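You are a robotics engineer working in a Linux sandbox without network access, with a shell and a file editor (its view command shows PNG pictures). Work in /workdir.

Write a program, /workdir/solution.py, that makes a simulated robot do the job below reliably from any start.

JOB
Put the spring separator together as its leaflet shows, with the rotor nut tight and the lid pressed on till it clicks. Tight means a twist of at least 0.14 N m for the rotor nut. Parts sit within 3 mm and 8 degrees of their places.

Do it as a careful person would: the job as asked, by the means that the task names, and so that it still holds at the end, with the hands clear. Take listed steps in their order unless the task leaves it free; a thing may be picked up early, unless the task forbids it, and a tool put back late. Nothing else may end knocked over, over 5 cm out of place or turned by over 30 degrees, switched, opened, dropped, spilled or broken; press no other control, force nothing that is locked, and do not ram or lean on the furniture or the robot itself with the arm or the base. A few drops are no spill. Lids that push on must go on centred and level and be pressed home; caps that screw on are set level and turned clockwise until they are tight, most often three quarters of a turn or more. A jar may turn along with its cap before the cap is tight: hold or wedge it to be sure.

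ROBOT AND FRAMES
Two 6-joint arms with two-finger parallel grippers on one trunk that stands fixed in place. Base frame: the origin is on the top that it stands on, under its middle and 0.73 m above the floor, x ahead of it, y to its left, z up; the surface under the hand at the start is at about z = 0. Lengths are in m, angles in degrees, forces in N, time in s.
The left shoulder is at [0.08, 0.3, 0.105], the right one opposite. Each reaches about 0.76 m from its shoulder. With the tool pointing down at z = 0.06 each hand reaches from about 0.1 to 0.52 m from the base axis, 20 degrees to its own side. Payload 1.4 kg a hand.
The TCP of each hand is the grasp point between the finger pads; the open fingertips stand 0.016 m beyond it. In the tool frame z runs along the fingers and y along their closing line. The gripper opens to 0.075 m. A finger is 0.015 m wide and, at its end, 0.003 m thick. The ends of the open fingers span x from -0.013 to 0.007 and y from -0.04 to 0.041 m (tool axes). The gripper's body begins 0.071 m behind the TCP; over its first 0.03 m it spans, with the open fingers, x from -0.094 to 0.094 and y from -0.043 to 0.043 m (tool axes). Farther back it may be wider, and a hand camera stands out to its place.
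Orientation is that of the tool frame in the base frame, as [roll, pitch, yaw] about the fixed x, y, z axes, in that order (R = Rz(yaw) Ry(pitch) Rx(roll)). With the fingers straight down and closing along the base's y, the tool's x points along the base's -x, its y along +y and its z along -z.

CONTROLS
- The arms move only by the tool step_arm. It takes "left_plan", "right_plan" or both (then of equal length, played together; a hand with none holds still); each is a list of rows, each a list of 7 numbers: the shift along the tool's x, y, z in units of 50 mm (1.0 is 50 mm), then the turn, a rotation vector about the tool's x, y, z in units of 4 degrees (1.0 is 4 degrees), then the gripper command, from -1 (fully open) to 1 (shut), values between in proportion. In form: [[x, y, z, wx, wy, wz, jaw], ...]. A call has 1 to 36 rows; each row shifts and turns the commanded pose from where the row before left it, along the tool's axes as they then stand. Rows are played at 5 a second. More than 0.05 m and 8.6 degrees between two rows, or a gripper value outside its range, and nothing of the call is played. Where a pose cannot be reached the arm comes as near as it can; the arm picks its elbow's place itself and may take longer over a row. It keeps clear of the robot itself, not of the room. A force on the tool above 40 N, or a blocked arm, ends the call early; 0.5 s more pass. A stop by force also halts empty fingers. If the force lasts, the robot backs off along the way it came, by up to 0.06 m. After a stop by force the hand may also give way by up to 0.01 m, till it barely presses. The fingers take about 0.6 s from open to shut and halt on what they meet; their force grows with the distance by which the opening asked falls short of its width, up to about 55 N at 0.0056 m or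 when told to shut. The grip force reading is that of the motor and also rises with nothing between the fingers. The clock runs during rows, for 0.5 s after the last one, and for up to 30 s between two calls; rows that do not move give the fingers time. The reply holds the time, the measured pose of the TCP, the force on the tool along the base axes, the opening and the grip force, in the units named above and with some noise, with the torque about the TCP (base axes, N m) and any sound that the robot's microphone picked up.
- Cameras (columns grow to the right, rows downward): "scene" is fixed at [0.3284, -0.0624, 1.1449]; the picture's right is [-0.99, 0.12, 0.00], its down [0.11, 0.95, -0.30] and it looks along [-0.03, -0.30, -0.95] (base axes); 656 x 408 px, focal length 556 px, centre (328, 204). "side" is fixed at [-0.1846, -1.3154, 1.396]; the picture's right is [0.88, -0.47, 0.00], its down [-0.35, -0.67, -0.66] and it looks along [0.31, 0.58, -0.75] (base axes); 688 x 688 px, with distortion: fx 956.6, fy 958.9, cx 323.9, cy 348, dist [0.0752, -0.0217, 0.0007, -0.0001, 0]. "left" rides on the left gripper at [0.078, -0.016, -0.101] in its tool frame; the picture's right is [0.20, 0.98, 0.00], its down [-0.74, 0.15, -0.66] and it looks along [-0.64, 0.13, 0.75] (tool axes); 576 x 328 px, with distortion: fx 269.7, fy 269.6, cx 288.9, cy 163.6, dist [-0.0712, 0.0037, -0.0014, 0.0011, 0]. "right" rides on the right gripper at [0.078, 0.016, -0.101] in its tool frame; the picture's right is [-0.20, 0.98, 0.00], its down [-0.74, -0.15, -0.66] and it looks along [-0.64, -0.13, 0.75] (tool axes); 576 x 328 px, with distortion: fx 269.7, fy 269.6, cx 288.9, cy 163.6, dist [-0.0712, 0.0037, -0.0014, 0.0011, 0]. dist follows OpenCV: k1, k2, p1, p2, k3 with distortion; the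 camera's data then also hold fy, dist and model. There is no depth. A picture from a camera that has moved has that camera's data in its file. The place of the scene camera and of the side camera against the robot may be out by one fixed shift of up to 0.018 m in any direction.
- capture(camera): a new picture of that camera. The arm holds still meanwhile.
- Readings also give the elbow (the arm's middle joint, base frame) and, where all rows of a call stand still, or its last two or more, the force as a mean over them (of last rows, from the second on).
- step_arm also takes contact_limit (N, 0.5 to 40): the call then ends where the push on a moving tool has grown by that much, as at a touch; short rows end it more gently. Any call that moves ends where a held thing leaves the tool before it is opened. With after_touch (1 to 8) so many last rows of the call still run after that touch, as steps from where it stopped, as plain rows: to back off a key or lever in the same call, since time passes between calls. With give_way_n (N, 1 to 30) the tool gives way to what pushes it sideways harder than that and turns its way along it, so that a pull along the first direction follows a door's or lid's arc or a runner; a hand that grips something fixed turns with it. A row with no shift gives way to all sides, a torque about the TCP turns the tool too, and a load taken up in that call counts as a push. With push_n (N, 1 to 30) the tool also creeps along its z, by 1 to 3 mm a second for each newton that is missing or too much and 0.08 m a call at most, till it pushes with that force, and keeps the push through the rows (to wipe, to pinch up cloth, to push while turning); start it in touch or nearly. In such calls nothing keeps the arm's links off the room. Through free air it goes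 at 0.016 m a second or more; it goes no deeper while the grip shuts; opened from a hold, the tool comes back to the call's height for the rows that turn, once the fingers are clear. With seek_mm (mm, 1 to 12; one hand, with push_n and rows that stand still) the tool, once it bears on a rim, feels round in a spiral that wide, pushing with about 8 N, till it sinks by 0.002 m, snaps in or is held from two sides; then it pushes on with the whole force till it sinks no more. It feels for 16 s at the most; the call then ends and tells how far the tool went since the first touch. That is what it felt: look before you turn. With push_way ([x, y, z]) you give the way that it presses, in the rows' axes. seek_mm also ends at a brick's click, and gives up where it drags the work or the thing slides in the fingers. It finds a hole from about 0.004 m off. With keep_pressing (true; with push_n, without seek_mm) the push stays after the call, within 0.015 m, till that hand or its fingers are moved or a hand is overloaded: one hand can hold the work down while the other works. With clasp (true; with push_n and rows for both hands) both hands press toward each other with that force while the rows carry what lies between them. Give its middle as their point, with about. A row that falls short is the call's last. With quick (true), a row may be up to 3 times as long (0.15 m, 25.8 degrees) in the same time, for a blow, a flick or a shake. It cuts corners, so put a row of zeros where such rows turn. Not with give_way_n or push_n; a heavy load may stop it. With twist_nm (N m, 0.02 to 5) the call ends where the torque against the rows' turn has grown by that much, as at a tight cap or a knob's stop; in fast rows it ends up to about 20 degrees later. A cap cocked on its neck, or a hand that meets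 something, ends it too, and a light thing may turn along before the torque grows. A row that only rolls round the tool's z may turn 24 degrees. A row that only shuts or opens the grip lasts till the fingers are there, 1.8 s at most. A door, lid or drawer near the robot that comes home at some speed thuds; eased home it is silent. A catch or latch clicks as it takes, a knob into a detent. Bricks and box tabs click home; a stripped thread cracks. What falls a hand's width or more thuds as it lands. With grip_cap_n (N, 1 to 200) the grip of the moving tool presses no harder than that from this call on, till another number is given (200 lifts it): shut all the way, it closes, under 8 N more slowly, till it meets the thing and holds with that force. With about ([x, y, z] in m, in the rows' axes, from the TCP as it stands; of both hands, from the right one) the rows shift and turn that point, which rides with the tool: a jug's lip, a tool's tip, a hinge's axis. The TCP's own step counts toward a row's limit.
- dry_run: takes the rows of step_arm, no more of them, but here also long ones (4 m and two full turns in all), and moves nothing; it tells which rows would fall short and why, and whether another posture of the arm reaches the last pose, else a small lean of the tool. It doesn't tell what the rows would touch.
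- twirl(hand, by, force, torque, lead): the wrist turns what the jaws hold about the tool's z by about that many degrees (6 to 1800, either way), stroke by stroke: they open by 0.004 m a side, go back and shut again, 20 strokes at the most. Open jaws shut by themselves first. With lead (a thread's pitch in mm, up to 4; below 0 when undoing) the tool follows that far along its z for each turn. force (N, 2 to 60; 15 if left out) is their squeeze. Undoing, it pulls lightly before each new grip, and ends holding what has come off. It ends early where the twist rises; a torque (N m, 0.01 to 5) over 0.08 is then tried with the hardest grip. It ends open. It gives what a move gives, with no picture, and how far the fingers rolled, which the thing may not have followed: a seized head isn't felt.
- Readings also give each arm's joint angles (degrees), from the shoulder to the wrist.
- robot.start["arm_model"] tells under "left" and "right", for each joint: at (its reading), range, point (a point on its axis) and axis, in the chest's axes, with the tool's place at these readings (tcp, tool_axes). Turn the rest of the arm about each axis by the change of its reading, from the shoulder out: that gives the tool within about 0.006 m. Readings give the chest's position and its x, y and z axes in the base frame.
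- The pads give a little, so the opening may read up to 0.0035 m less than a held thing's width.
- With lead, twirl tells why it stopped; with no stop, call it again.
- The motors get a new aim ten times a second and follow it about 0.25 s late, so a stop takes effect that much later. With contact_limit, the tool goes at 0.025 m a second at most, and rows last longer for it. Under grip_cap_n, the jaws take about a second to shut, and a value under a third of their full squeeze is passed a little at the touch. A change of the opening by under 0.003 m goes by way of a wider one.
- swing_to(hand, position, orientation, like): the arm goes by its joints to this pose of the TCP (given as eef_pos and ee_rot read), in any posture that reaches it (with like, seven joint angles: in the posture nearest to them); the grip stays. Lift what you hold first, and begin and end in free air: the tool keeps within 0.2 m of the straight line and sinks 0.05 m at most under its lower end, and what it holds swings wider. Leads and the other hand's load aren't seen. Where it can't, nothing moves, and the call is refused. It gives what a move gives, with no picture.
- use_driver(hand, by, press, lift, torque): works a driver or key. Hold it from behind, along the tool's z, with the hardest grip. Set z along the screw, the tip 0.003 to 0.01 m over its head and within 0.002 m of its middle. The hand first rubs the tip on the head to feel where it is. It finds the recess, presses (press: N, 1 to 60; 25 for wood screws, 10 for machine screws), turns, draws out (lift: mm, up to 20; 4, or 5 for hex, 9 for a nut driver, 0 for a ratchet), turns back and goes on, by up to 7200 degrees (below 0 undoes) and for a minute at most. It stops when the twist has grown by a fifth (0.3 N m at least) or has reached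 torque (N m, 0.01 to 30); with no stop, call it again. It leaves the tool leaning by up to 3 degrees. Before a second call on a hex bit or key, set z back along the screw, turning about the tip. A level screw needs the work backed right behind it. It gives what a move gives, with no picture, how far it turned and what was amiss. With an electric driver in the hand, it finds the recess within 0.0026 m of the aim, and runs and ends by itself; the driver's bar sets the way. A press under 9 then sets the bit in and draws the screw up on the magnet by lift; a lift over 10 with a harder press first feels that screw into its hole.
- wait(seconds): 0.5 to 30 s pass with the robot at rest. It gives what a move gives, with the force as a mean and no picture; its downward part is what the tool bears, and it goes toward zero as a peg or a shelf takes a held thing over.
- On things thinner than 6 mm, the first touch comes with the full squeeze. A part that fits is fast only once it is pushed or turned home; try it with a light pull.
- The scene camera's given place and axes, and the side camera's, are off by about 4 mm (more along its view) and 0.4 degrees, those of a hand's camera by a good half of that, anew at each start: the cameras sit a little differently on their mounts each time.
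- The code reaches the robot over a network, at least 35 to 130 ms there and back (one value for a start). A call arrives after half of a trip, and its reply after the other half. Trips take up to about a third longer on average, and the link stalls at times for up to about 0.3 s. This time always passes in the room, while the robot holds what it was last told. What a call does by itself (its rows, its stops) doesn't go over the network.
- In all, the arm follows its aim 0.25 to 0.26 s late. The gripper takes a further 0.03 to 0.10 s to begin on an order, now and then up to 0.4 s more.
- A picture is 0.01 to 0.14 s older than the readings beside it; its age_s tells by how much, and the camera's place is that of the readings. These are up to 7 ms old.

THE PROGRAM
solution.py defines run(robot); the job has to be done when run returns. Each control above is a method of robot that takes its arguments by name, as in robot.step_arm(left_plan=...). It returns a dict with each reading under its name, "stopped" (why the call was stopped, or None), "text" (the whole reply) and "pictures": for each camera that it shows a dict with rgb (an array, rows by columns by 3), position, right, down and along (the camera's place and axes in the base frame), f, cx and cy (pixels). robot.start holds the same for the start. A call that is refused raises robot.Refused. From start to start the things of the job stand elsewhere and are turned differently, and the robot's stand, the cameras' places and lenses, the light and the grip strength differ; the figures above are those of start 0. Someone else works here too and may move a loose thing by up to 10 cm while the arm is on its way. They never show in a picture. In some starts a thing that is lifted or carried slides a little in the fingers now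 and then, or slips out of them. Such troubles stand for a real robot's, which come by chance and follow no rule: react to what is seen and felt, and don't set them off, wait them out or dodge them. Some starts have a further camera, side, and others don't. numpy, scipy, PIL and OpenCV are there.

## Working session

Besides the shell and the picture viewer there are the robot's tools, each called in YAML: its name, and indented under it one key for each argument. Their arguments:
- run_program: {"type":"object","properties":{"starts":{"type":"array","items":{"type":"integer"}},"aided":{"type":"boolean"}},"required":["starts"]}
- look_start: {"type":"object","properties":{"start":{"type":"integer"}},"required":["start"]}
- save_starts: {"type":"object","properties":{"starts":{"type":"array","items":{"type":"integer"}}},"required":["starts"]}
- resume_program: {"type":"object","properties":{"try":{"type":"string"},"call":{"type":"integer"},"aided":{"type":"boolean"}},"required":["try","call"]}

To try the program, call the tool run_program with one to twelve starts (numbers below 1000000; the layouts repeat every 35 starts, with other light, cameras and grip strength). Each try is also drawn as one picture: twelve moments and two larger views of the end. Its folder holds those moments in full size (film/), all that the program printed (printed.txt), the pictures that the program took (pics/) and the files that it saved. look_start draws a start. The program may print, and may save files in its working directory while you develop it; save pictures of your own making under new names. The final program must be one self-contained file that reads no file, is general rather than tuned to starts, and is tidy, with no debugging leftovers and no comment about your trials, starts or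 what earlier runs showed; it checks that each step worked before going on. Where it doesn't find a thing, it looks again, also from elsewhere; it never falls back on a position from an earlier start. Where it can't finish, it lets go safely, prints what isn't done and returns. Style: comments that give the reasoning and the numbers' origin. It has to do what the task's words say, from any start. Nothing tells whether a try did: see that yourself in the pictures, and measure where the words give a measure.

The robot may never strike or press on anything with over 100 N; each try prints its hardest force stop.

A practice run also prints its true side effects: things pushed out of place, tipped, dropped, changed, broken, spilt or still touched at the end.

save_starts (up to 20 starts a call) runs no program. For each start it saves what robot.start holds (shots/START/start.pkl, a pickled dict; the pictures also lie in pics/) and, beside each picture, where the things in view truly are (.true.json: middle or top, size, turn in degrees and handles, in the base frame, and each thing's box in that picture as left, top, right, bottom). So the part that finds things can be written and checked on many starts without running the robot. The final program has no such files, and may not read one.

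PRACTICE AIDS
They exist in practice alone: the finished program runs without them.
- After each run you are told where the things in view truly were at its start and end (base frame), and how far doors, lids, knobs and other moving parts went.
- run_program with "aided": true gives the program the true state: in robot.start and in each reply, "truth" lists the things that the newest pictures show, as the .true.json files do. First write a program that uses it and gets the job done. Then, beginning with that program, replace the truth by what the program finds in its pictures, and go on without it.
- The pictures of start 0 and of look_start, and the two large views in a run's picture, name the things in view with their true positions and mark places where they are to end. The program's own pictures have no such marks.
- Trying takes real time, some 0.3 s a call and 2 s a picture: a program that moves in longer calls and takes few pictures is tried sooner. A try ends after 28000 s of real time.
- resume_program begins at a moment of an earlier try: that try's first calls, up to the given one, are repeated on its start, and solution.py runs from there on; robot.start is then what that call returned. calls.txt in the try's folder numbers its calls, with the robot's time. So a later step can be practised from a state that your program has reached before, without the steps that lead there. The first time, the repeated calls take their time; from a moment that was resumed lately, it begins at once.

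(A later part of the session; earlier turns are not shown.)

```bash
cd /workdir; cat src/p5_world.py src/p6_look.py
```

```text
# ---------------------------------------------------------------- what is where

# How sure a place is, as a shift and a turn about the base axes.
STANDING = np.array([30, 30, 0.2, 0.2, 0.2, 30])   # flat on the table, anywhere
PROPPED = np.array([30, 30, 4, 8, 8, 30])          # perhaps on the edge of something
SEATED = np.array([1.5, 1.5, 1, 1.5, 1.5, 3])       # in its seat, with the play that it has there
ASKEW = np.array([3, 3, 4, 4, 4, 4])               # at its seat, but perhaps not in it
SLIDE = np.array([2, 0.5, 2, 1.5, 4, 1.5])         # in the fingers, along and about the tool's axes
LEEWAY = np.array([1, 1, 1, 1.5, 1.5, 1.5])        # added when searching, in case of a nudge
WOBBLE = np.array([0.2, 0.2, 0.2, 0.06, 0.06, 0.06])  # what the arm's error model leaves unexplained


class Spot:
    """One place of a thing, from being put there until being moved. Its pictures stay true for the arms' errors."""

    def __init__(self, pose, spread):
        self.pose, self.first, self.spread = pose, pose, spread
        self.seen_by, self.doubted = set(), False
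        own = np.kron(np.eye(2), pose[:3, :3])
        self.firmness = own.T @ np.diag(1 / spread ** 2.0) @ own


class Thing:
    def __init__(self, name, shape, colour, period, rests=(np.eye(4),)):
        """It looks the same after a turn by `period` (0 if round); `rests` are the ways it can lie on the table."""
        self.name, self.shape, self.colour, self.period, self.rests = name, shape, colour, period, rests
        self.spot = None
        self.seated = False
        self.let_downs = []  # places where it was expected and wasn't

    def lost(self, place):
        self.let_downs.append(apply(place, self.shape.middle[None])[0])
        self.spot, self.seated = None, False

    @property
    def pose(self):
        return self.spot.pose

    @property
    def middle(self):
        return apply(self.pose, self.shape.middle[None])[0]


class Grasp(NamedTuple):
    pose: np.ndarray  # of the tool, in the part's frame
    width: float
    cost: float


class Part(Thing):
    """A thing to be fitted: how it is held, and where it goes."""
    grasps = ()
    slack = False  # still to be tightened or pressed home

    def held(self, width, faces, depths, asides=(0,), cost=0, leans=np.arange(0, 136, 7.5)):
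        """Add grasps, leaning every way. The pads close across `width` along the y of the frames `faces`,
        with the fingertips `depths` beyond their origins; the deeper the better."""
        choices = product(range(len(faces)), np.union1d(leans, np.negative(leans)), depths, asides)
        face, lean, deep, aside = np.transpose(list(choices))
        poses = faces[face.astype(int)] @ turn(Y, lean) @ DOWN @ shift(np.c_[aside - TIP_MIDDLE, 0 * deep, deep - TIP])
        # The fingers have to miss the rest of the part, open or shut, even when 1.5 mm too deep.
        fingers = np.vstack(Arm.fingers(width + 2) + Arm.fingers(width + 16)) + 1.5 * Z
        points = apply(poses, fingers[fingers[:, 2] > -45]).astype(np.float32)
        free = self.shape.distance(points.reshape(-1, 3)).reshape(len(poses), -1).min(1) > 0.3
        costs = cost + 2 * (max(depths) - deep) + np.abs(aside - np.median(asides))
        self.grasps += tuple(Grasp(pose, width, cost) for pose, cost in zip(poses[free], costs[free]))

    def fitted(self, carrier, at, entries, over):
        """Its foot comes to lie `at` in the carrier's frame. It comes straight down from `over` mm
        higher, and has to be on its mark at each of the heights `entries`."""
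        self.carrier, self.seat, self.entries, self.over = carrier, shift(at), entries, over

    @property
    def place(self):
        return (self.carrier.pose if self.carrier.seated else self.carrier.place) @ self.seat

    @property
    def in_place(self):
        """Within 2.5 mm and 4 degrees of its seat, inside the job's 3 and 8; a slack part stands up to 8 mm proud."""
        off = twist_of(inverse(self.place @ self.turns) @ self.pose)
        turned = np.abs(off[:, 5]).min() if self.period else 0
        off = off[np.abs(off[:, 5]).argmin()]
        return max(length(off[:2]), off[2] - 5.5 * self.slack) < 2.5 and max(length(off[3:5]), turned) < 4

    @property
    def turns(self):
        """The turns about its axis that make no difference."""
        return turn(Z, np.arange(0, 360, self.period or 15))


def adjoint(T):
    """Takes a small twist in T's own frame to the frame that T is given in."""
    R = T[:3, :3]
    return np.block([[R, np.radians(np.cross(T[:3, 3], R.T).T)], [np.zeros((3, 3)), R]])


class Survey:
    """All fits so far, solved together for the places of the things and the errors of the cameras and arms."""

    def __init__(self, rigs):
        self.rigs, self.spots, self.sightings = rigs, [], []
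        self.solve()

    @staticmethod
    def _whitened(fit):
        """The fit as six equations of unit noise, root @ twist = target, allowing for the camera's wobble."""
        A = adjoint(inverse(fit.pose))
        keep = inverse(np.eye(6) + fit.H @ A @ np.diag(WOBBLE ** 2) @ A.T)
        values, vectors = np.linalg.eigh(keep @ fit.H)
        roots = np.sqrt(np.maximum(values, 1e-4))
        return roots[:, None] * vectors.T, vectors.T @ keep @ fit.b / roots

    def surprise(self, fit, spot):
        """Chi squared of the fit against what was known; about 6 if the thing is still at this spot."""
        root, target = self._whitened(fit)
        miss = target - root @ twist_of(inverse(fit.view.pose @ fit.pose) @ spot.pose)
        return miss @ np.linalg.solve(np.eye(6) + root @ self.doubt(fit.view, spot) @ root.T, miss)

    def add(self, fit, spot):
        if spot not in self.spots:
            self.spots.append(spot)
        self.sightings.append((fit.view.rig, fit.view.joints, spot, fit.pose, *self._whitened(fit)))
        self.solve()
        fit.view.refresh()

    def _columns(self, owner):
        first = 0
        for other in self.rigs + self.spots:
            size = 6 if isinstance(other, Spot) else len(other.errors)
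            if other is owner:
                return np.arange(first, first + size)
            first += size

    @staticmethod
    def _offsets(rig, joints, places, seen):
        """The twist from each fit to where the survey has the thing, and its change with the rig's errors."""
        errors = rig.errors + 1e-3 * np.eye(len(rig.errors) + 1)[:, None, 1:]
        twists = twist_of(inverse(rig.camera(joints, errors) @ seen) @ places)
        return twists[0], np.moveaxis(twists[1:] - twists[0], 0, -1) / 1e-3

    def solve(self, rounds=2):
        size = sum(len(rig.errors) for rig in self.rigs) + 6 * len(self.spots)
        columns = {owner: self._columns(owner) for owner in self.rigs + self.spots}
        for lap in range(rounds):
            H, b = np.zeros((size, size)), np.zeros(size)
            for spot in self.spots:
                H[np.ix_(columns[spot], columns[spot])] = spot.firmness
                b[columns[spot]] = spot.firmness @ twist_of(inverse(spot.pose) @ spot.first)
            for rig in self.rigs:
                H[columns[rig], columns[rig]] = 1 / rig.spread ** 2
                b[columns[rig]] = -rig.errors / rig.spread ** 2
                own = [sighting for sighting in self.sightings if sighting[0] is rig]
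                if not own:
                    continue
                _, joints, spots, seen, roots, wanted = zip(*own)
                offsets, slopes = self._offsets(rig, np.array(joints), np.array([s.pose for s in spots]), np.array(seen))
                for i, (spot, root, target) in enumerate(zip(spots, roots, wanted)):
                    miss = target - root @ offsets[i]
                    J = np.hstack([root @ slopes[i], root])
                    # A fit that disagrees with all the rest is a wrong one; a new one gets its say first.
                    fresh = lap == 0 and own[i] is self.sightings[-1]
                    weight = 1 if fresh else 1 / (1 + miss @ miss / 30)
                    both = np.r_[columns[rig], columns[spot]]
                    H[np.ix_(both, both)] += weight * J.T @ J
                    b[both] += weight * J.T @ miss
            self.covariance = inverse(H)
            step = self.covariance @ b
            for rig in self.rigs:
                rig.errors = rig.errors + step[columns[rig]]
            for spot in self.spots:
                spot.pose = spot.pose @ motion(step[columns[spot]])

    def doubt(self, view, spot):
        """The covariance of a spot's pose as this view should see it, in the thing's frame."""
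        seen = view.from_base @ spot.pose
        slopes = self._offsets(view.rig, view.joints[None], spot.pose, seen)[1][0]
        A, rig = adjoint(inverse(seen)), self._columns(view.rig)
        doubt = A @ np.diag(WOBBLE ** 2) @ A.T
        if spot not in self.spots:
            return doubt + slopes @ self.covariance[np.ix_(rig, rig)] @ slopes.T + inverse(spot.firmness)
        J, both = np.hstack([slopes, np.eye(6)]), np.r_[rig, self._columns(spot)]
        return doubt + J @ self.covariance[np.ix_(both, both)] @ J.T


class World:
    """The things on the table and the robot's ways of looking at them."""

    def __init__(self, robot):
        self.robot = robot
        self.arms = [Arm(robot, 'right'), Arm(robot, 'left')]
        pictures = robot.start['pictures']
        self.cameras = [FixedCamera(name, pictures[name]) for name in ('scene', 'side') if name in pictures]
        self.survey = Survey(self.arms + self.cameras)
        self.base = Thing('base', base_shape(), 'grey', 360)
        self.base.seated = True
        self.cup = Part('catch cup', cup_shape(), 'blue', 0)
        self.rotor = Part('rotor', rotor_shape(), 'orange', 90)
        self.nut = Part('rotor nut', nut_shape(), 'steel', 0)
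        self.drum = Part('drum', drum_shape(), 'cream', 360)
        self.gate = Part('chute gate', gate_shape(), 'black', 180, [motion([-18.5, 0, 5.8, 0, 90, 0])])
        self.lid = Part('lid', lid_shape(), 'blue', 0)
        self.hopper = Part('hopper', hopper_shape(), 'orange', 0)
        self.cup.held(55, shift([50 * Z]), (10, 6))
        self.rotor.held(20, shift(19.5 * Z) @ turn(Z, np.arange(0, 90, 15)), (7, 5, 3, 1))
        self.nut.held(24.2, shift([8 * Z]), (5, 3.5, 2, 0.5))
        for x in (62, 72, 88):
            self.drum.held(24, shift([x, 0, 37]) @ turn(Z, [0, 180]), (7,), cost=(x - 62) / 5)
        wall = turn(Z, np.arange(0, 360, 30))[:, None] @ shift([0, 38.75, 58]) @ turn(Z, [0, 180])
        self.drum.held(5, wall.reshape(-1, 4, 4), (5,), asides=(1, 4.5, 8), cost=30)
        self.gate.held(21.6, shift([29.3 * Z]), (3.5, 2, 0.5, -1), asides=(-1, 0, 1), leans=range(33, 62, 4))
        self.gate.held(21.6, shift([29.3 * Z]), (3.5, 1.5, -0.5, -2.5), asides=(-6, -3, 0, 3, 6), leans=range(60, 136, 10))
        self.gate.held(37, motion([[0, 0, 18.5, 90, 0, 0]]) @ turn(Y, 90) @ turn(Z, [0, 180]), (3.5, 2, 0.5), cost=8)
        self.lid.held(32, shift([20 * Z]), (6, 4, 2, 0))
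        self.hopper.held(56, shift([41 * Z]), (8, 5))
        self.cup.fitted(self.base, (98, 0, 5.5), (6.5,), 25)
        self.rotor.fitted(self.base, (0, 0, 73), (36, 22), 48)
        self.nut.fitted(self.base, (0, 0, 99), (10,), 28)
        self.drum.fitted(self.base, (0, 0, 70), (8,), 54)
        self.gate.fitted(self.drum, (68, 0, 29), (18.5,), 30)
        self.lid.fitted(self.drum, (0, 0, 54.8), (7.2,), 22)
        self.hopper.fitted(self.lid, (0, 0, 12.5), (14.5,), 27)
        self.nut.slack = self.lid.slack = True
        self.rest = Thing('gate rest', rest_shape(), 'wood', 180)
        self.leaflets = [Thing('leaflet', leaflet_shape(), 'paper', 360) for _ in range(2)]
        self.parts = [self.cup, self.rotor, self.nut, self.drum, self.gate, self.lid, self.hopper]

    @property
    def things(self):
        return [thing for thing in [self.base, self.rest] + self.leaflets + self.parts if thing.spot]

    @property
    def main(self):
        """The arm that does the fitting; the other only fetches what that one can't reach."""
        return min(self.arms, key=lambda arm: length(arm.foot - self.base.middle) if self.base.spot else 0)

    def view(self, rig, picture=None):
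        """A picture, with the robot's own parts marked in it."""
        picture = picture or self.robot.capture(camera=rig.name)['pictures'][rig.name]
        joints = np.zeros(6)
        if rig in self.arms:
            # The picture's own pose is given ten times as finely as the tool's.
            taken = frame([picture['right'], picture['down'], picture['along']], picture['position'])
            joints = rig.joints = rig.chain.joints_for(taken @ inverse(rig.seat))
        view = View(picture, rig, joints)
        balls = np.vstack([POLE] + [arm.balls() for arm in self.arms if arm is not rig])
        view.cover_balls(apply(view.from_base, balls[:, :3]), balls[:, 3] + 6)
        if rig in self.arms:
            for finger in rig.fingers(rig.opening):
                view.cover_block(apply(inverse(rig.eye), finger), 5)
            view.cover_block(apply(inverse(rig.eye), PALM_FACE), 5)
        return view

    def others(self, view, thing):
        """What may hide the thing in this view."""
        placed = [(other, other.pose) for other in self.things]
        placed += [(arm.load, arm.pose @ arm.grip) for arm in self.arms if arm.load]
        return [(other.shape, view.from_base @ place) for other, place in placed if other is not thing]

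    def note(self, thing, fit, spot):
        thing.spot = spot
        spot.seen_by.add(fit.view.rig)
        self.survey.add(fit, spot)

    def track(self, view, thing):
        """Fit a thing where it should be. If it is plainly not there, forget its place."""
        spot = thing.spot
        pose, others = view.from_base @ spot.pose, self.others(view, thing)
        share = view.outline(thing.shape, pose, others)[3]
        if share < 0.15 or (view.rig in self.arms and length(pose[:3, 3]) > 450):
            return None
        fit = view.find_near(thing, pose, others, self.survey.doubt(view, spot) + np.diag(LEEWAY ** 2))
        if not fit or fit.merit < 0.36 or self.survey.surprise(fit, spot) > 40: log('    track', thing.name, 'share %.2f' % share, fit and 'merit %.2f chi %.1f' % (fit.merit, self.survey.surprise(fit, spot)))
        if fit and fit.merit > 0.36:
            if self.survey.surprise(fit, spot) < 40:
                self.note(thing, fit, spot)
                return fit
            if thing in self.parts and share > 0.4:  # it has been nudged, along the table or in its seat's play
                place = view.pose @ fit.pose
                slid = shift((place - spot.pose)[:3, 3] * [1, 1, 0]) @ spot.pose
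                self.note(thing, fit, Spot(place if thing.seated else slid, spot.spread))
                return fit
        elif share > 0.7 and thing in self.parts and not thing.seated:
            thing.lost(spot.pose)
        return None

    def search_seat(self, view, part):
        """Look for a part at its seat, however it lies there; tells whether it was seen."""
        spot = Spot(part.place @ shift(2 * Z), ASKEW)
        fit = view.find_near(part, view.from_base @ spot.pose, self.others(view, part), self.survey.doubt(view, spot))
        log('search seat', part.name, fit and 'merit %.2f share %.2f' % (fit.merit, fit.share))
        if fit and fit.merit > 0.42 and fit.share > 0.3:
            self.note(part, fit, spot)
            return True
        return False

    def search(self, view, thing):
        """Look all over the picture for a thing whose place isn't known."""
        others = self.others(view, thing)
        if thing in self.leaflets:  # they stand in a row at the back, facing the robot
            seeds, reach, swing, spread = [(500, y, 0) for y in range(-500, 601, 100)], 70, 6, PROPPED
        else:
            seeds, reach, swing = view.blobs(thing, others)[:6], max(20, 0.7 * thing.shape.radius), 180
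            spread = PROPPED if thing is self.gate else STANDING
        found = []
        for seed in seeds:
            score, place = view.find_on_table(thing, seed, thing.rests[0], others, reach, swing)
            if score < 0.4 or self.overlaps(thing, place):
                continue
            spot = Spot(place, spread)
            fit = view.align(thing, view.from_base @ place, others, self.survey.doubt(view, spot), score)
            if fit:
                middle = apply(place, thing.shape.middle[None])
                tried = sum(length(middle - old)[0] < 15 for old in thing.let_downs)
                found.append((fit.merit * min(1, 0.4 + 0.7 * fit.share) * 0.85 ** tried, (fit, spot)))
        merit, best = best_of(found + [(0, None)])
        log('search', view.rig.name, thing.name, np.sort([f[0] for f in found])[::-1].round(2), best and best[1].pose[:3, 3].round())
        if merit > (0.3 if thing in self.leaflets else 0.4):
            self.note(thing, *best)

    def overlaps(self, thing, place):
        """Whether the thing would stand in another there, or on an arm's mounting plate."""
        middle = apply(place, thing.shape.middle[None])[0]
        if any((np.abs(middle - arm.foot)[:2] < (42, 105)).all() for arm in self.arms):
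            return True
        if thing in self.leaflets:
            return any(other.spot and length(other.middle - middle) < 400 for other in self.leaflets)
        return any(other is not thing and not (thing is self.gate and other is self.base)
                   and length((other.middle - middle)[:2]) < 25 for other in self.things)

    def follow_load(self, view):
        """Fit the held part, which may have slid in the fingers; tells whether it was seen there."""
        arm = view.rig
        part, A = arm.load, adjoint(inverse(arm.grip) @ shift(10 * Z))
        for spread in (SLIDE, 2.5 * SLIDE):
            fit = view.find_near(part, inverse(arm.eye) @ arm.grip, self.others(view, part), A @ np.diag(spread ** 2) @ A.T)
            if fit: log('  load', part.name, 'merit %.2f share %.2f' % (fit.merit, fit.share), 'moved', twist_of(shift(-10 * Z) @ arm.eye @ fit.pose @ inverse(arm.grip) @ shift(10 * Z)), 'open %.1f' % arm.opening)
            if fit and fit.merit > 0.36:
                arm.grip = arm.eye @ fit.pose
                return True
        return False

    def look(self, rig, picture=None, search=False):
        """Take a picture and bring all places up to date by it."""
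        view = self.view(rig, picture)
        view.fits = {thing: self.track(view, thing) for thing in self.things if thing not in self.leaflets}
        log('look', rig.name, ' '.join('%s %.2f' % (t.name[-5:], f.merit) for t, f in view.fits.items() if f))
        if search:
            # Of two things of one colour, the one whose model doesn't fit the other comes first.
            for thing in (*self.leaflets, self.base, self.drum, self.lid, self.cup, self.rotor, self.hopper,
                          self.rest, self.gate, self.nut):
                if not thing.spot and not any(arm.load is thing for arm in self.arms):
                    self.search(view, thing)
        return view
```

```bash
cd /workdir; cat src/p7_plan.py src/p9_debug.py
```

```text
# ---------------------------------------------------------------- getting about

ROOMY = 40     # clearances beyond this are all the same
CRUISE = 72    # a hand travels this high: over the tallest loose part (62), wherever it has been moved to
BACK = 45      # the hand stops this far short of a part, to look at it
RISE = 30      # and lifts it this far straight up
NUT_GAP = 36   # the opening between two strokes: 6 mm a side
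DRAWN_IN = np.array([-35, 115, 75, 90])  # shoulder, elbow and wrist with the hand high and near the arm's foot


class Planner:
    """Finds postures and ways that keep an arm clear of everything known."""

    def __init__(self, world):
        self.world = world

    def scene(self, fitted=(), gone=()):
        """Where everything is, or would be with these parts fitted and those out of the way."""
        places = {thing: (thing.pose, thing.seated) for thing in self.world.things}
        places.update({part: (part.place, True) for part in fitted if not part.seated})
        return {thing: place for thing, place in places.items() if thing not in gone}

    def clearance(self, arm, joints, scene=None, gap=None):
        """For each posture, the least distance of the arm, load and all, from anything else.

        With a `gap` it is for grasping. The table and what is assembled are known so
        well that a fingertip's millimetre from them then counts as 3.5.
        """
        hand = arm.outside() if gap is None else arm.hand(gap)
        links, fixed = arm.link_balls(joints), arm.chain.carriers < 2
        points = np.concatenate([apply(arm.tool(joints), hand[:, :3]), links[:, ~fixed]], 1).astype(np.float32)
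        radii = np.broadcast_to(np.r_[hand[:, 3], arm.chain.radii[~fixed]], points.shape[:2])
        scale = np.where(radii == 0, 1 if gap is None else 3.5, 1)
        room = np.minimum(scale * (points[..., 2] - radii), ROOMY)
        for thing, (place, seated) in (scene or self.scene()).items():
            shape, local = thing.shape, apply(inverse(place).astype(np.float32), points)
            padding = radii + 5 * (thing in self.world.leaflets)  # these are seen only from afar
            near = np.maximum(shape.low - local, local - shape.high).max(-1) - padding < room
            apart = shape.distance(local[near]) - padding[near]
            room[near] = np.minimum(room[near], apart * (scale[near] if seated else 1))
        room = room.min(1)
        for barred in arm.barred:
            room[np.abs(joints - barred)[:, :5].max(1) < 5] = 0
        # The robot itself: the post, the other arm, and this arm's own foot and upper arm.
        some = (radii[0] > 0) | (np.arange(radii.shape[1]) % 8 == 0)
        balls = np.vstack([POLE] + [other.balls()[-len(other.body) - len(other.chain.radii):]
                                    for other in self.world.arms if other is not arm])
        apart = length(points[:, some, None] - balls[:, :3]) - balls[:, 3] - radii[:, some, None]
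        some[len(hand):] = False
        own = length(points[:, some, None] - links[:, None, fixed]) - arm.chain.radii[fixed] - radii[:, some, None]
        return np.minimum(room, np.minimum(apart.min((1, 2)), own.min((1, 2))))

    def way(self, arm, goal):
        """The readings, row by row, of a clear way to the goal: straight if it can be, else raised or drawn in."""
        start = arm.aim
        hand = arm.outside()
        raised = [np.array([0, -lift, 0, 0, 0, 0]) for lift in (0, 8, 18, 32)]
        routes = [[start, start + a, goal + b, goal] for a in raised for b in raised]
        routes += [[start, start + a, np.r_[start[0], DRAWN_IN, start[5]], np.r_[goal[0], DRAWN_IN, goal[5]], goal + b, goal]
                   for a in raised[:3] for b in raised[:3]]
        routes = [route for route in routes if arm.chain.margin(np.array(route[1:-1])).min() > -1]
        routes.sort(key=lambda route: np.abs(np.diff(route, axis=0)[:, :4]).max(1).sum())
        best = (-np.inf, None)
        for route in routes:
            path = np.vstack([start] + [arm.joint_line(a, b, 15) for a, b in zip(route, route[1:])])
            tools = arm.tool(path)
            gone = np.r_[0, np.cumsum(length(np.diff(tools[:, :3, 3], axis=0)))]

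            def spare(have, wanted, slope):
                """Near its ends a way can't have much more than they have."""
                ramp = np.minimum(have[0] + slope * gone, have[-1] + slope * (gone[-1] - gone)) - 3
                return (have - np.minimum(wanted, ramp)).min()

            low = spare((apply(tools, hand[:, :3])[..., 2] - hand[:, 3]).min(1), CRUISE, 0.5) / 4
            if low > best[0]:
                best = best_of([best, (min(low, spare(self.clearance(arm, path), 25, 0.3)), route)])
            if best[0] >= 0:
                break
        log('way', arm.name, '%.1f' % best[0], best[1] and (len(best[1]), best[1][0][1] - best[1][1][1], best[1][-1][1] - best[1][-2][1]))
        if best[0] < -10:
            raise Setback('there is no clear way for the %s arm' % arm.name)
        route = best[1]
        return np.vstack([arm.joint_line(a, b) for a, b in zip(route, route[1:])] + [goal])

    def vantages(self, arm, target, distances, least=20):
        """Postures from which the hand's camera has the target between the picture's edge and the fingertips."""
        heading = np.degrees(np.arctan2(*(target - arm.foot)[1::-1]))
        leans = motion([(0, 0, 0, aside, -out, 0) for out in (-15, 0, 15, 30, 45, 60) for aside in (-20, 0, 20)])
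        turns = turn(Z, heading) @ leans[:, None] @ turn(Z, np.arange(-120, 121, 20)) @ DOWN
        spots = apply(arm.eye, np.outer(distances, unit(np.array([0, -0.3, 1]))))
        joints = arm.joints_for((shift(target) @ turns[:, :, None] @ shift(-spots)).reshape(-1, 4, 4))
        joints = joints[arm.chain.margin(joints) > 3]
        eyes, tips = arm.camera(joints, arm.errors)[:, :3, 3], arm.tool(joints)[:, :3, 3]
        joints = joints[(angle_between(unit(eyes - target), Z) < 55) & (tips[:, 2] > CRUISE + TIP)]
        return joints[self.clearance(arm, joints) > least] if len(joints) else joints

    def free_spots(self, part, shun=None):
        """Places on the table with room for the part and a hand, the best first. Around the base there is table."""
        world = self.world
        spots = TABLE_GRID[(length(TABLE_GRID - world.base.middle * [1, 1, 0]) < 220) & (TABLE_GRID[:, 0] > 130)]
        if shun is not None:
            spots = spots[length((spots - shun)[:, :2]) > 170]
        room = np.full(len(spots), np.inf)
        for thing in world.things:
            if thing is not part:
                points = apply(thing.pose, thing.shape.points[::3])
                room = np.minimum(room, length(spots[:, None, :2] - points[:, :2]).min(1))
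                room[thing.shape.distance(apply(inverse(thing.pose), spots + 3 * Z)) < 0] = 0
        room -= max(20, *(part.shape.high - part.shape.middle))
        merit = np.minimum(room, 60) - 0.15 * np.abs(length(spots - world.main.foot) - 340)
        best = []
        for i in np.argsort(-merit):
            if room[i] > 10 and all(length(spots[i] - other) > 70 for other in best):
                best.append(spots[i])
        return best[:5]

    def free_places(self, part, shun=None):
        """The part's ways of lying at those spots."""
        for spot, lies in product(self.free_spots(part, shun), part.rests):
            middle = apply(lies, part.shape.middle[None])[0] * [1, 1, 0]
            for yaw in range(0, 360, 30) if part.period or abs(lies[2, 2]) < 0.99 else [0]:
                yield shift(spot) @ turn(Z, yaw) @ shift(-middle) @ lies

    def strokes(self, arm, nut, height, tool):
        """The longest clockwise run of turns, 8 degrees apart, for a hand at `tool` in the frame of the nut on its stud."""
        yaws = np.arange(360, -360, -8)
        joints = arm.joints_for(nut.place @ shift(height * Z) @ turn(Z, yaws) @ tool)
        able = arm.chain.margin(joints) > 1.5
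        if able.any():
            able[able] = self.clearance(arm, joints[able], self.scene(gone=[nut]), NUT_GAP) > 2.5
        return max(np.split(yaws, np.flatnonzero(~able)), key=len)[1:]

    def ease(self, part, scene):
        """The least cost of just picking the part up."""
        cost = np.inf
        for arm in self.world.arms:
            if cost > 30:
                cost = min(cost, Station(self, arm, part, part.pose, RISE, scene).carry()[0])
        return cost

    def errand(self, part, direct=True, shun=None):
        """The best next move for a part, or None.

        Where no grasp serves both ends, the part is set down on the way, better placed or turned.
        """
        main, now = self.world.main, self.scene()
        then = self.scene(fitted=self.world.parts[:self.world.parts.index(part)])
        goal = Station(self, main, part, part.place, part.over, then)
        cost, hold = Station(self, main, part, part.pose, RISE, now).carry(goal) if direct else (np.inf, None)
        best = cost - 15, hold and Errand(main, part, hold, None)  # 15 for the risk of handling it twice
        if cost < 45:
            return best[1]
        stops = [Station(self, main, part, place, RISE, then) for place in self.free_places(part, shun)]
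        stops = sorted(stops, key=lambda stop: stop.bounds(goal).min())[:30]
        for arm in sorted(self.world.arms, key=lambda arm: arm is not main):
            here = Station(self, arm, part, part.pose, RISE, now)
            least = here.carry()[0]
            for stop in stops:
                if least + stop.bounds(goal).min() + 30 * (arm is not main) < best[0] - 8:
                    cost, hold = here.carry(Station(self, arm, part, stop.place, RISE, now))
                    cost += 30 * (arm is not main) + (stop.carry(goal)[0] if hold else 0)
                    if cost < best[0]:
                        best = cost, Errand(arm, part, hold, stop.place)
        log('errand', part.name, '%.0f' % best[0])
        return best[1]

    def next_move(self, part):
        """What to do next so as to fit this part, and without shutting in a later one."""
        parts = self.world.parts
        loose = [other for other in parts if other.spot and not other.seated and other is not part]
        first, direct = part, True
        for other in loose:
            rest = [thing for thing in loose if thing is not other]
            in_seat = part.shape.distance(apply(inverse(part.place) @ other.pose, other.shape.points)).min() < 4
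            afterwards = self.ease(other, self.scene([part], rest))
            if in_seat or afterwards > 25 and afterwards > self.ease(other, self.scene(gone=rest + [part])) + 6:
                first, direct = other, False
                break
        errand = self.errand(first, direct)
        if errand:
            return errand
        # Loose parts may be in the hand's way: move the one whose absence helps most, or else the nearest.
        others = [other for other in loose + [part] if other is not first]
        if self.ease(first, self.scene(gone=others)) + 10 < self.ease(first, self.scene()):
            blocker = min(others, key=lambda other: (round(min(self.ease(first, self.scene(gone=[other])), 99) / 10),
                                                     length(other.middle - first.middle)))
            errand = self.errand(blocker, False, shun=first.middle)
        errand = errand or not direct and self.errand(part)
        if not errand:
            raise Setback('there is no way to grasp the ' + first.name)
        return errand


class Hold(NamedTuple):
    grasp: Grasp
    turned: np.ndarray  # the turn of the part that makes no difference
    gap: float          # how far to open


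class Errand(NamedTuple):
    arm: Arm
    part: Part
    hold: Hold
    stop: np.ndarray  # where to set it down; None for its seat


class Station:
    """The ways in which an arm can hold a part at one place: by each grasp, at each turn that makes no difference."""

    def __init__(self, planner, arm, part, place, rise, scene, grasps=None):
        self.planner, self.arm, self.part, self.place, self.rise = planner, arm, part, place, rise
        self.scene = {thing: where for thing, where in scene.items() if thing is not part}
        self.grasps = grasps or part.grasps
        self.tools = place @ part.turns @ np.array([grasp.pose for grasp in self.grasps])[:, None]
        self.rough = np.full(self.tools.shape[:2], np.inf)  # the costs, but for clearance
        self.known = {}
        # Fingers that point down, more or less, stay off the table and can get there.
        hand = arm.hand(self.grasps[0].width)
        able = self.tools[..., 2, 2] < -0.4
        able[able] = (self.tools[able][:, 2] @ np.c_[hand[:, :3], np.ones(len(hand))].T - hand[:, 3]).min(1) > 0.7
        if able.any():
            able[able] = arm.chain.margin(arm.joints_for(self.tools[able])) > -2
        if able.any():
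            tools = self.tools[able]
            stops = self.stops(tools)
            margin = arm.chain.margin(arm.joints_for(stops)).min(1)
            tipped = length(twist_of(inverse(tools[:, None]) @ stops[:, [0, -1]])[..., 3:])
            awkward = 0.1 * angle_between(tools[:, :3, 2], -Z) + 0.3 * np.abs(90 - angle_between(tools[:, :3, 1], Z))
            self.rough[able] = np.where(margin > 1, 40 / np.clip(margin, 3, 20) + awkward + tipped @ [3, 1], np.inf)

    def stops(self, tools):
        """Each pose, with the hand drawn back from it and with the part lifted from it."""
        drawn = self.arm.eased(tools[:, None] @ shift(np.outer([0, 0.3, 0.7], -BACK * Z)), TIP * Z)
        foot = (inverse(tools) @ self.place)[:, None, :3, 3]
        return np.concatenate([drawn, self.arm.eased(shift(np.outer([0.4, 1], self.rise * Z)) @ tools[:, None], foot)], 1)

    def best(self, index):
        """The least cost of one grasp here, clearance included, and the hold that has it."""
        if index not in self.known:
            grasp, able, best = self.grasps[index], np.flatnonzero(np.isfinite(self.rough[index])), (np.inf, None)
            joints = self.arm.joints_for(self.stops(self.tools[index, able])).reshape(-1, 6) if len(able) else ()
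            for play, extra in ((16, 0), (8, 8)):  # a narrow opening asks for a surer aim
                if len(able) and best[0] > self.rough[index].min() + extra + 3:
                    gap = min(grasp.width + play, WIDEST)
                    room = self.planner.clearance(self.arm, joints, self.scene, gap).reshape(len(able), -1).min(1)
                    costs = self.rough[index, able] + extra + np.where(room > 2.5, 60 / np.clip(room, 1, 20), np.inf)
                    if costs.min() < best[0]:
                        best = costs.min(), Hold(grasp, self.part.turns[able[costs.argmin()]], gap)
            self.known[index] = best
        return self.known[index]

    def bounds(self, goal=None):
        """For each grasp, the least that it can cost to take the part from here (to the goal)."""
        return np.array([grasp.cost for grasp in self.grasps]) + self.rough.min(1) + 3 + (goal.rough.min(1) + 3 if goal else 0)

    def carry(self, goal=None):
        """The least cost of taking the part from here (to the goal), and the hold for it."""
        bounds, best = self.bounds(goal), (np.inf, None)
        for index in np.argsort(bounds):
            if bounds[index] >= best[0] - 3:
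                break
            cost, hold = self.best(index)
            if hold:
                cost += hold.grasp.cost + (goal.best(index)[0] if goal else 0)
                if cost < best[0]:
                    best = cost, hold
        return best

# DEBUG
import pickle, time, traceback, sys, types, io
np.set_printoptions(linewidth=200, suppress=True, precision=2)
VERBOSE = True
RESUME = None
LOG = []
def log(*a):
    if VERBOSE: LOG.append(' '.join(map(str, a)))
    if VERBOSE == 2: print(LOG[-1])

def extra(r):
    return {k: v for k, v in r.items() if k not in ('t', 'stopped', 'text', 'pictures', 'truth', 'taken') and not k.startswith('chest') and not any(k.startswith(s + t) for s in ('left', 'right') for t in ('_', ' joints'))} or ''

def truth(r, *names):
    return [(t['name'][-5:], np.round(1000 * np.array(t['centre'])), t['yaw'], t['tilt']) for t in r.get('truth', []) if t['name'] in names]

class Recorder:
    def __init__(s, robot):
        s.robot, s.start, s.Refused, s.calls = robot, robot.start, robot.Refused, []
    def __getattr__(s, name):
        if name.startswith('__'): raise AttributeError(name)
        def call(**k):
            try:
                r = getattr(s.robot, name)(**k)
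            except s.Refused as e:
                s.calls.append((name, k, str(e))); raise
            c = dict(r); c['pictures'] = {n: {**p, 'rgb': cv2.imencode('.png', p['rgb'])[1]} for n, p in r.get('pictures', {}).items()}
            s.calls.append((name, k, c))
            if name == 'capture': log('[%d]' % len(s.calls))
            return r
        return call
    def save(s):
        with open('log.txt', 'w') as f: f.write('\n'.join(LOG) + '\n')
        with open('rec.pkl', 'wb') as f: pickle.dump((dict(s.start), s.calls), f)
        with open('states.pkl', 'wb') as f: pickle.dump(STATES, f)
        with open('ckpt.pkl', 'wb') as f: pickle.dump(CKPT, f)

STATES, CKPT = {}, {}
_view = World.view
def _spy(w, rig, picture=None):
    v = _view(w, rig, picture)
    if hasattr(w.robot, 'calls'):
        everything = [w.base, w.rest] + w.leaflets + w.parts
        STATES[len(w.robot.calls)] = dict(errors=[r.errors.copy() for r in w.arms + w.cameras], poses=[t.spot and (t.pose.copy(), t.seated) for t in everything],
            arms=[(a.joints, a.opening, a.load and everything.index(a.load), a.grip) for a in w.arms])
    return v
World.view = _spy

def _shared(w):
    out = {'robot': w.robot}
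    for i, t in enumerate([w.base, w.rest] + w.leaflets + w.parts):
        out['shape%d' % i] = t.shape
        if t in w.parts: out['grasps%d' % i] = t.grasps
    return out

def checkpoint(fitter):
    w = fitter.world
    if not hasattr(w.robot, 'calls'): return
    ids = {id(v): k for k, v in _shared(w).items()}
    class P(pickle.Pickler):
        def persistent_id(s, o):
            if isinstance(o, type) and globals().get(o.__name__) is o and o.__module__ == Fitter.__module__: return 'class:' + o.__name__
            return ids.get(id(o))
    replies = [a.reply for a in w.arms]
    for a in w.arms: a.reply = {k: v for k, v in a.reply.items() if k != 'pictures'}
    f = io.BytesIO()
    try: P(f).dump(fitter)
    except Exception as e: log('ckpt failed', e)
    CKPT[len(w.robot.calls)] = f.getvalue(); log('CKPT', len(w.robot.calls))

def restore(folder, n, robot):
    start = pickle.load(open(folder + '/rec.pkl', 'rb'))[0]
    w = World(types.SimpleNamespace(start=start)); w.robot = robot; shared = _shared(w)
    class U(pickle.Unpickler):
        def persistent_load(s, k): return globals()[k[6:]] if k.startswith('class:') else shared[k]
    return U(io.BytesIO(pickle.load(open(folder + '/ckpt.pkl', 'rb'))[n])).load(), start

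def run(robot):
    robot = Recorder(robot); t0 = time.time(), time.process_time()
    try:
        fitter = None
        if RESUME:
            fitter, robot.start = restore(*RESUME, robot)
            robot.calls = [('skip', {}, '')] * RESUME[1]
        main(robot, fitter)
    except Exception:
        log(traceback.format_exc()); print(traceback.format_exc()[-600:])
    print('calls', len(robot.calls), 'real %.0f cpu %.0f' % (time.time() - t0[0], time.process_time() - t0[1]))
    robot.save()
```

```bash
cd /workdir; cat src/p1_math.py src/p2_shapes.py
```

```text
"""Put the spring separator together: cup, rotor, nut, drum, gate, lid, hopper.

The program keeps a model of every part and fits it to the edges in its
pictures. The same fits tell how far each arm truly is from its readings, which
is what lets it enter fits of under a millimetre.

Lengths are in mm and angles in degrees, except in the calls to the robot.
Poses are 4 x 4 matrices; most helpers also take stacks of them.
"""
from functools import cached_property
from itertools import product
from typing import NamedTuple

import cv2
import numpy as np
from scipy.spatial import ConvexHull
from scipy.spatial.transform import Rotation

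X, Y, Z = np.eye(3)


class Setback(Exception):
    """A step did not work; the caller may look again and retry."""


# ---------------------------------------------------------------- poses

def motion(twist):
    """The pose with this shift (first three) and rotation vector (last three)."""
    twist = np.asarray(twist, float)
    T = np.zeros(twist.shape[:-1] + (4, 4))
    turns = Rotation.from_rotvec(twist[..., 3:].reshape(-1, 3), degrees=True)
    T[..., :3, :3] = turns.as_matrix().reshape(twist.shape[:-1] + (3, 3))
    T[..., :3, 3] = twist[..., :3]
    T[..., 3, 3] = 1
    return T


def twist_of(T):
    turns = Rotation.from_matrix(T[..., :3, :3].reshape(-1, 3, 3)).as_rotvec(degrees=True)
    return np.concatenate([T[..., :3, 3], turns.reshape(T.shape[:-2] + (3,))], -1)


def shift(by):
    by = np.asarray(by, float)
    return motion(np.concatenate([by, 0 * by], -1))


def turn(axis, angle):
    by = np.asarray(angle, float)[..., None] * axis
    return motion(np.concatenate([0 * by, by], -1))


def frame(axes, metres):
    """The pose with these three axes (rounded, so made square again) at this place."""
    T = shift(1000 * np.asarray(metres))
    T[:3, :3] = Rotation.from_matrix(np.transpose(axes)).as_matrix()
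    return T


def inverse(T):
    return np.linalg.inv(T)


def apply(T, points):
    return points @ np.swapaxes(T[..., :3, :3], -1, -2) + T[..., None, :3, 3]


def length(v):
    return np.linalg.norm(v, axis=-1)


def unit(v):
    return v / np.maximum(length(v), 1e-12)[..., None]


def angle_between(a, b):
    return np.degrees(np.arccos(np.clip((a * b).sum(-1), -1, 1)))


def between(A, B, parts):
    """Poses on the straight way from A to B, at these parts of it."""
    step = twist_of(inverse(A) @ B)
    return A @ motion(np.multiply.outer(parts, step))


DOWN = turn(Y, 180)  # fingers down, closing along y, the camera toward -x


# ---------------------------------------------------------------- shapes

class Shape:
    """Turned profiles and convex blocks, with points along their sharp edges."""

    def __init__(self, pitch=2.0):
        self.pitch = pitch
        self.points, self.tangents = np.zeros((0, 3)), np.zeros((0, 3))
        self.cones = np.zeros((0, 6))  # centre x, y, then r, z at both ends
        self.profiles, self.blocks = [], []
        self.low, self.high = np.full(3, np.inf), np.full(3, -np.inf)

    def _edge(self, points, tangents):
        self.points = np.vstack([self.points, points])
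        self.tangents = np.vstack([self.tangents, np.broadcast_to(tangents, points.shape)])

    def _enclose(self, corners):
        self.low = np.minimum(self.low, np.min(corners, 0))
        self.high = np.maximum(self.high, np.max(corners, 0))

    def lines(self, corners):
        for a, b in zip(np.array(corners[:-1], float), np.array(corners[1:], float)):
            n = max(1, round(length(b - a) / self.pitch))
            self._edge(a + np.outer((np.arange(n) + 0.5) / n, b - a), unit(b - a))
        return self

    def loop(self, corners):
        return self.lines(corners + corners[:1])

    def turned(self, profile, at=(0, 0), smooth=(), gap=0):
        """A closed (r, z) profile; its corners are edges, but for `smooth` ones and a `gap` toward +x."""
        self.profiles.append((np.array(at), np.array(profile, float)))
        for i, ((r, z), end) in enumerate(zip(profile, profile[1:] + profile[:1])):
            self._enclose([(at[0] - r, at[1] - r, z), (at[0] + r, at[1] + r, z)])
            if r or end[0]:
                self.cones = np.vstack([self.cones, [*at, r, z, *end]])
            if r and i not in smooth:
                n = max(12, round(2 * np.pi * r / self.pitch))
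                a = np.radians(gap + (360 - 2 * gap) * (np.arange(n) + 0.5) / n)
                self._edge(np.c_[at[0] + r * np.cos(a), at[1] + r * np.sin(a), z + 0 * a],
                           np.c_[-np.sin(a), np.cos(a), 0 * a])
        return self

    def block(self, corners):
        self._enclose(corners)
        self.blocks.append(np.unique(ConvexHull(corners).equations.round(6), axis=0))
        return self

    def box(self, xs, ys, zs, yaw=0):
        corners = apply(turn(Z, yaw), np.array([(x, y, z) for x in xs for y in ys for z in zs], float))
        for i in range(8):
            for bit in (1, 2, 4):
                if not i & bit:
                    self.lines([corners[i], corners[i + bit]])
        return self.block(corners)

    @property
    def middle(self):
        return (self.low + self.high) / 2

    @property
    def radius(self):
        return length(self.high - self.low) / 2

    def edges(self, eye):
        """The sharp edges and the flanks of the round walls, as seen from `eye`."""
        points, tangents = [self.points], [self.tangents]
        for x, y, r0, z0, r1, z1 in self.cones[self.cones[:, 5] - self.cones[:, 3] > 2]:
            slope = (r1 - r0) / (z1 - z0)
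            cosine = (r0 + slope * (eye[2] - z0)) / np.hypot(eye[0] - x, eye[1] - y)
            if abs(cosine) < 1:
                z = np.arange(z0 + self.pitch / 2, z1, self.pitch) - z0
                for a in np.arctan2(eye[1] - y, eye[0] - x) + np.arccos(cosine) * np.array([-1, 1]):
                    out = np.array([np.cos(a), np.sin(a), 0])
                    points.append([x, y, z0] + r0 * out + np.outer(z, Z + slope * out))
                    tangents.append(np.tile(unit(Z + slope * out), (len(z), 1)))
        return np.vstack(points), np.vstack(tangents)

    def hides(self, eye, points):
        """Which points have this shape between them and the eye."""
        way, far = unit(points - eye), length(points - eye) - 0.8
        hidden = np.zeros(len(points), bool)
        with np.errstate(all='ignore'):
            for x, y, r0, z0, r1, z1 in self.cones:
                ex, ey = eye[0] - x, eye[1] - y
                if z0 == z1:
                    t = (z0 - eye[2]) / way[:, 2]
                    r = np.hypot(ex + t * way[:, 0], ey + t * way[:, 1])
                    hidden |= (t > 0) & (t < far) & ((r - r0) * (r - r1) < 0)
                    continue
                slope = (r1 - r0) / (z1 - z0)
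                r = r0 + slope * (eye[2] - z0)
                a = 1 - (1 + slope ** 2) * way[:, 2] ** 2
                b = way @ [ex, ey, -slope * r]
                root = np.sqrt(b * b - a * (ex * ex + ey * ey - r * r))
                for t in ((-b - root) / a, (-b + root) / a):
                    z = eye[2] + t * way[:, 2]
                    hidden |= (t > 0) & (t < far) & ((z - z0) * (z - z1) < 0)
            for planes in self.blocks:
                slant = way @ planes[:, :3].T
                t = -(planes[:, :3] @ eye + planes[:, 3]) / slant
                enter, leave = np.where(slant < 0, t, 0).max(1), np.where(slant > 0, t, np.inf).min(1)
                hidden |= (enter < leave) & (enter < far)
        return hidden

    def distance(self, points):
        """How far the points are outside the shape (negative inside)."""
        best = np.full(len(points), np.inf)
        for at, a in self.profiles:
            p = np.c_[length(points[:, :2] - at), points[:, 2]][:, None] - a
            side = np.roll(a, -1, 0) - a
            along = np.clip((p * side).sum(-1) / (side * side).sum(-1), 0, 1)
            crosses = (p[..., 1] >= 0) != (p[..., 1] >= side[:, 1])
            left = (side[:, 0] * p[..., 1] - side[:, 1] * p[..., 0]) * side[:, 1] > 0
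            inside = (crosses & left).sum(1) % 2
            best = np.minimum(best, length(p - along[..., None] * side).min(1) * (1 - 2 * inside))
        for planes in self.blocks:
            d = points @ planes[:, :3].T + planes[:, 3]
            best = np.minimum(best, length(np.maximum(d, 0)) + np.minimum(d.max(1), 0))
        return best


# The sizes were measured on the parts by fitting these models to close pictures
# from many sides. Each model stands upright, with z = 0 at its foot.

def base_shape():
    """The origin is under the shaft; +x points to the cup's ring and the notch."""
    s = Shape().box((-54.2, 134.2), (-51.6, 51.6), (0, 5.5))
    s.turned([(0, 5.5), (47, 5.5), (47, 78), (42.7, 78), (41, 76), (41, 70), (0, 70)], smooth=(4,), gap=12)
    for y in (-1, 1):
        s.lines([(41.9, 8.1 * y, 78), (46.2, 8.9 * y, 78)])
        for x in (-45.3, 125.3):
            s.turned([(0, 5.5), (3.5, 5.5), (3.5, 8.5), (0, 8.5)], at=(x, 42.7 * y), smooth=(1,))
    s.turned([(26, 5.5), (30.5, 5.5), (30.5, 12), (27.5, 12), (26, 10)], at=(98, 0), smooth=(3,))
    s.turned([(0, 70), (9, 70), (9, 73), (0, 73)])
    s.box((-4, 4), (-4, 4), (73, 95))
    return s.turned([(0, 95), (3, 95), (3, 108.8), (0, 108.8)])


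def cup_shape():
    return Shape().turned([(0, 0), (24.6, 0), (27.5, 55), (24.4, 55), (21.5, 3), (0, 3)], smooth=(4,))


def rotor_shape():
    s = Shape(1.5).turned([(0, 0), (32, 0), (32, 3.9), (10, 3.9), (10, 25.8), (0, 25.8)])
    s.loop([(4.36 * x, 4.36 * y, 25.8) for x, y in ((1, 1), (-1, 1), (-1, -1), (1, -1))])
    for yaw in (0, 90, 180, 270):
        s.box((9, 30.9), (-1.4, 1.4), (3.9, 12.7), yaw)
    return s


def nut_shape():
    """A knurled head with a chamfer, on a collar."""
    return Shape(1.2).turned([(3.25, 0), (9.5, 0), (9.5, 3), (12.2, 3), (12.2, 13), (11.4, 14), (3.25, 14)],
                             smooth=(0, 1, 2))


def drum_shape():
    """+x runs along the chute; the key sits under its root."""
    s = Shape().turned([(37.5, 0), (40, 0), (40, 62), (37.5, 62)])
    s.box((38, 104), (-12, 12), (26, 47.5)).box((38, 47.1), (-6.6, 6.6), (0, 14))
    return s.loop([(68 + 2.2 * x, 9.1 * y, 47.5) for x, y in ((1, 1), (-1, 1), (-1, -1), (1, -1))])


def gate_shape():
    """The blade is thin along x and has an eye near its end."""
    s = Shape(1.2).box((-5.6, 5.6), (-10.8, 10.8), (21.7, 37)).box((-1.5, 1.5), (-8.3, 8.3), (0, 21.7))
    for x in (-1.5, 1.5):
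        s.loop([(x, 3.3 * np.cos(a), 6.3 + 3.3 * np.sin(a)) for a in np.arange(12) * np.pi / 6])
    return s


def lid_shape():
    return Shape().turned([(11.3, 0), (36, 0), (36, 7.2), (42, 7.2), (42, 11), (16, 11), (16, 27),
                           (12.5, 27), (11.3, 25.4)], smooth=(0, 2, 7))


def hopper_shape():
    return Shape(1.5).turned([(7.6, 0), (10.2, 0), (10.2, 14.5), (14.8, 14.5), (14.8, 18.6), (28, 36),
                              (28, 46), (24.9, 46), (24.9, 36), (7.6, 18.9)], smooth=(0, 2, 4))


def rest_shape():
    return Shape().box((-19.8, 19.8), (1.75, 17.9), (0, 13.8)).box((-19.8, 19.8), (-17.9, -1.75), (0, 13.8))


def leaflet_shape():
    """An A3 sheet that leans back toward +x on its stand; the origin is under its lower edge."""
    sheet = [(0, -210, 1), (0, 210, 1), (135, 210, 265), (135, -210, 265)]
    return Shape(8).loop(sheet).block(sheet + [(193, -210, 0), (193, 210, 0)])
```

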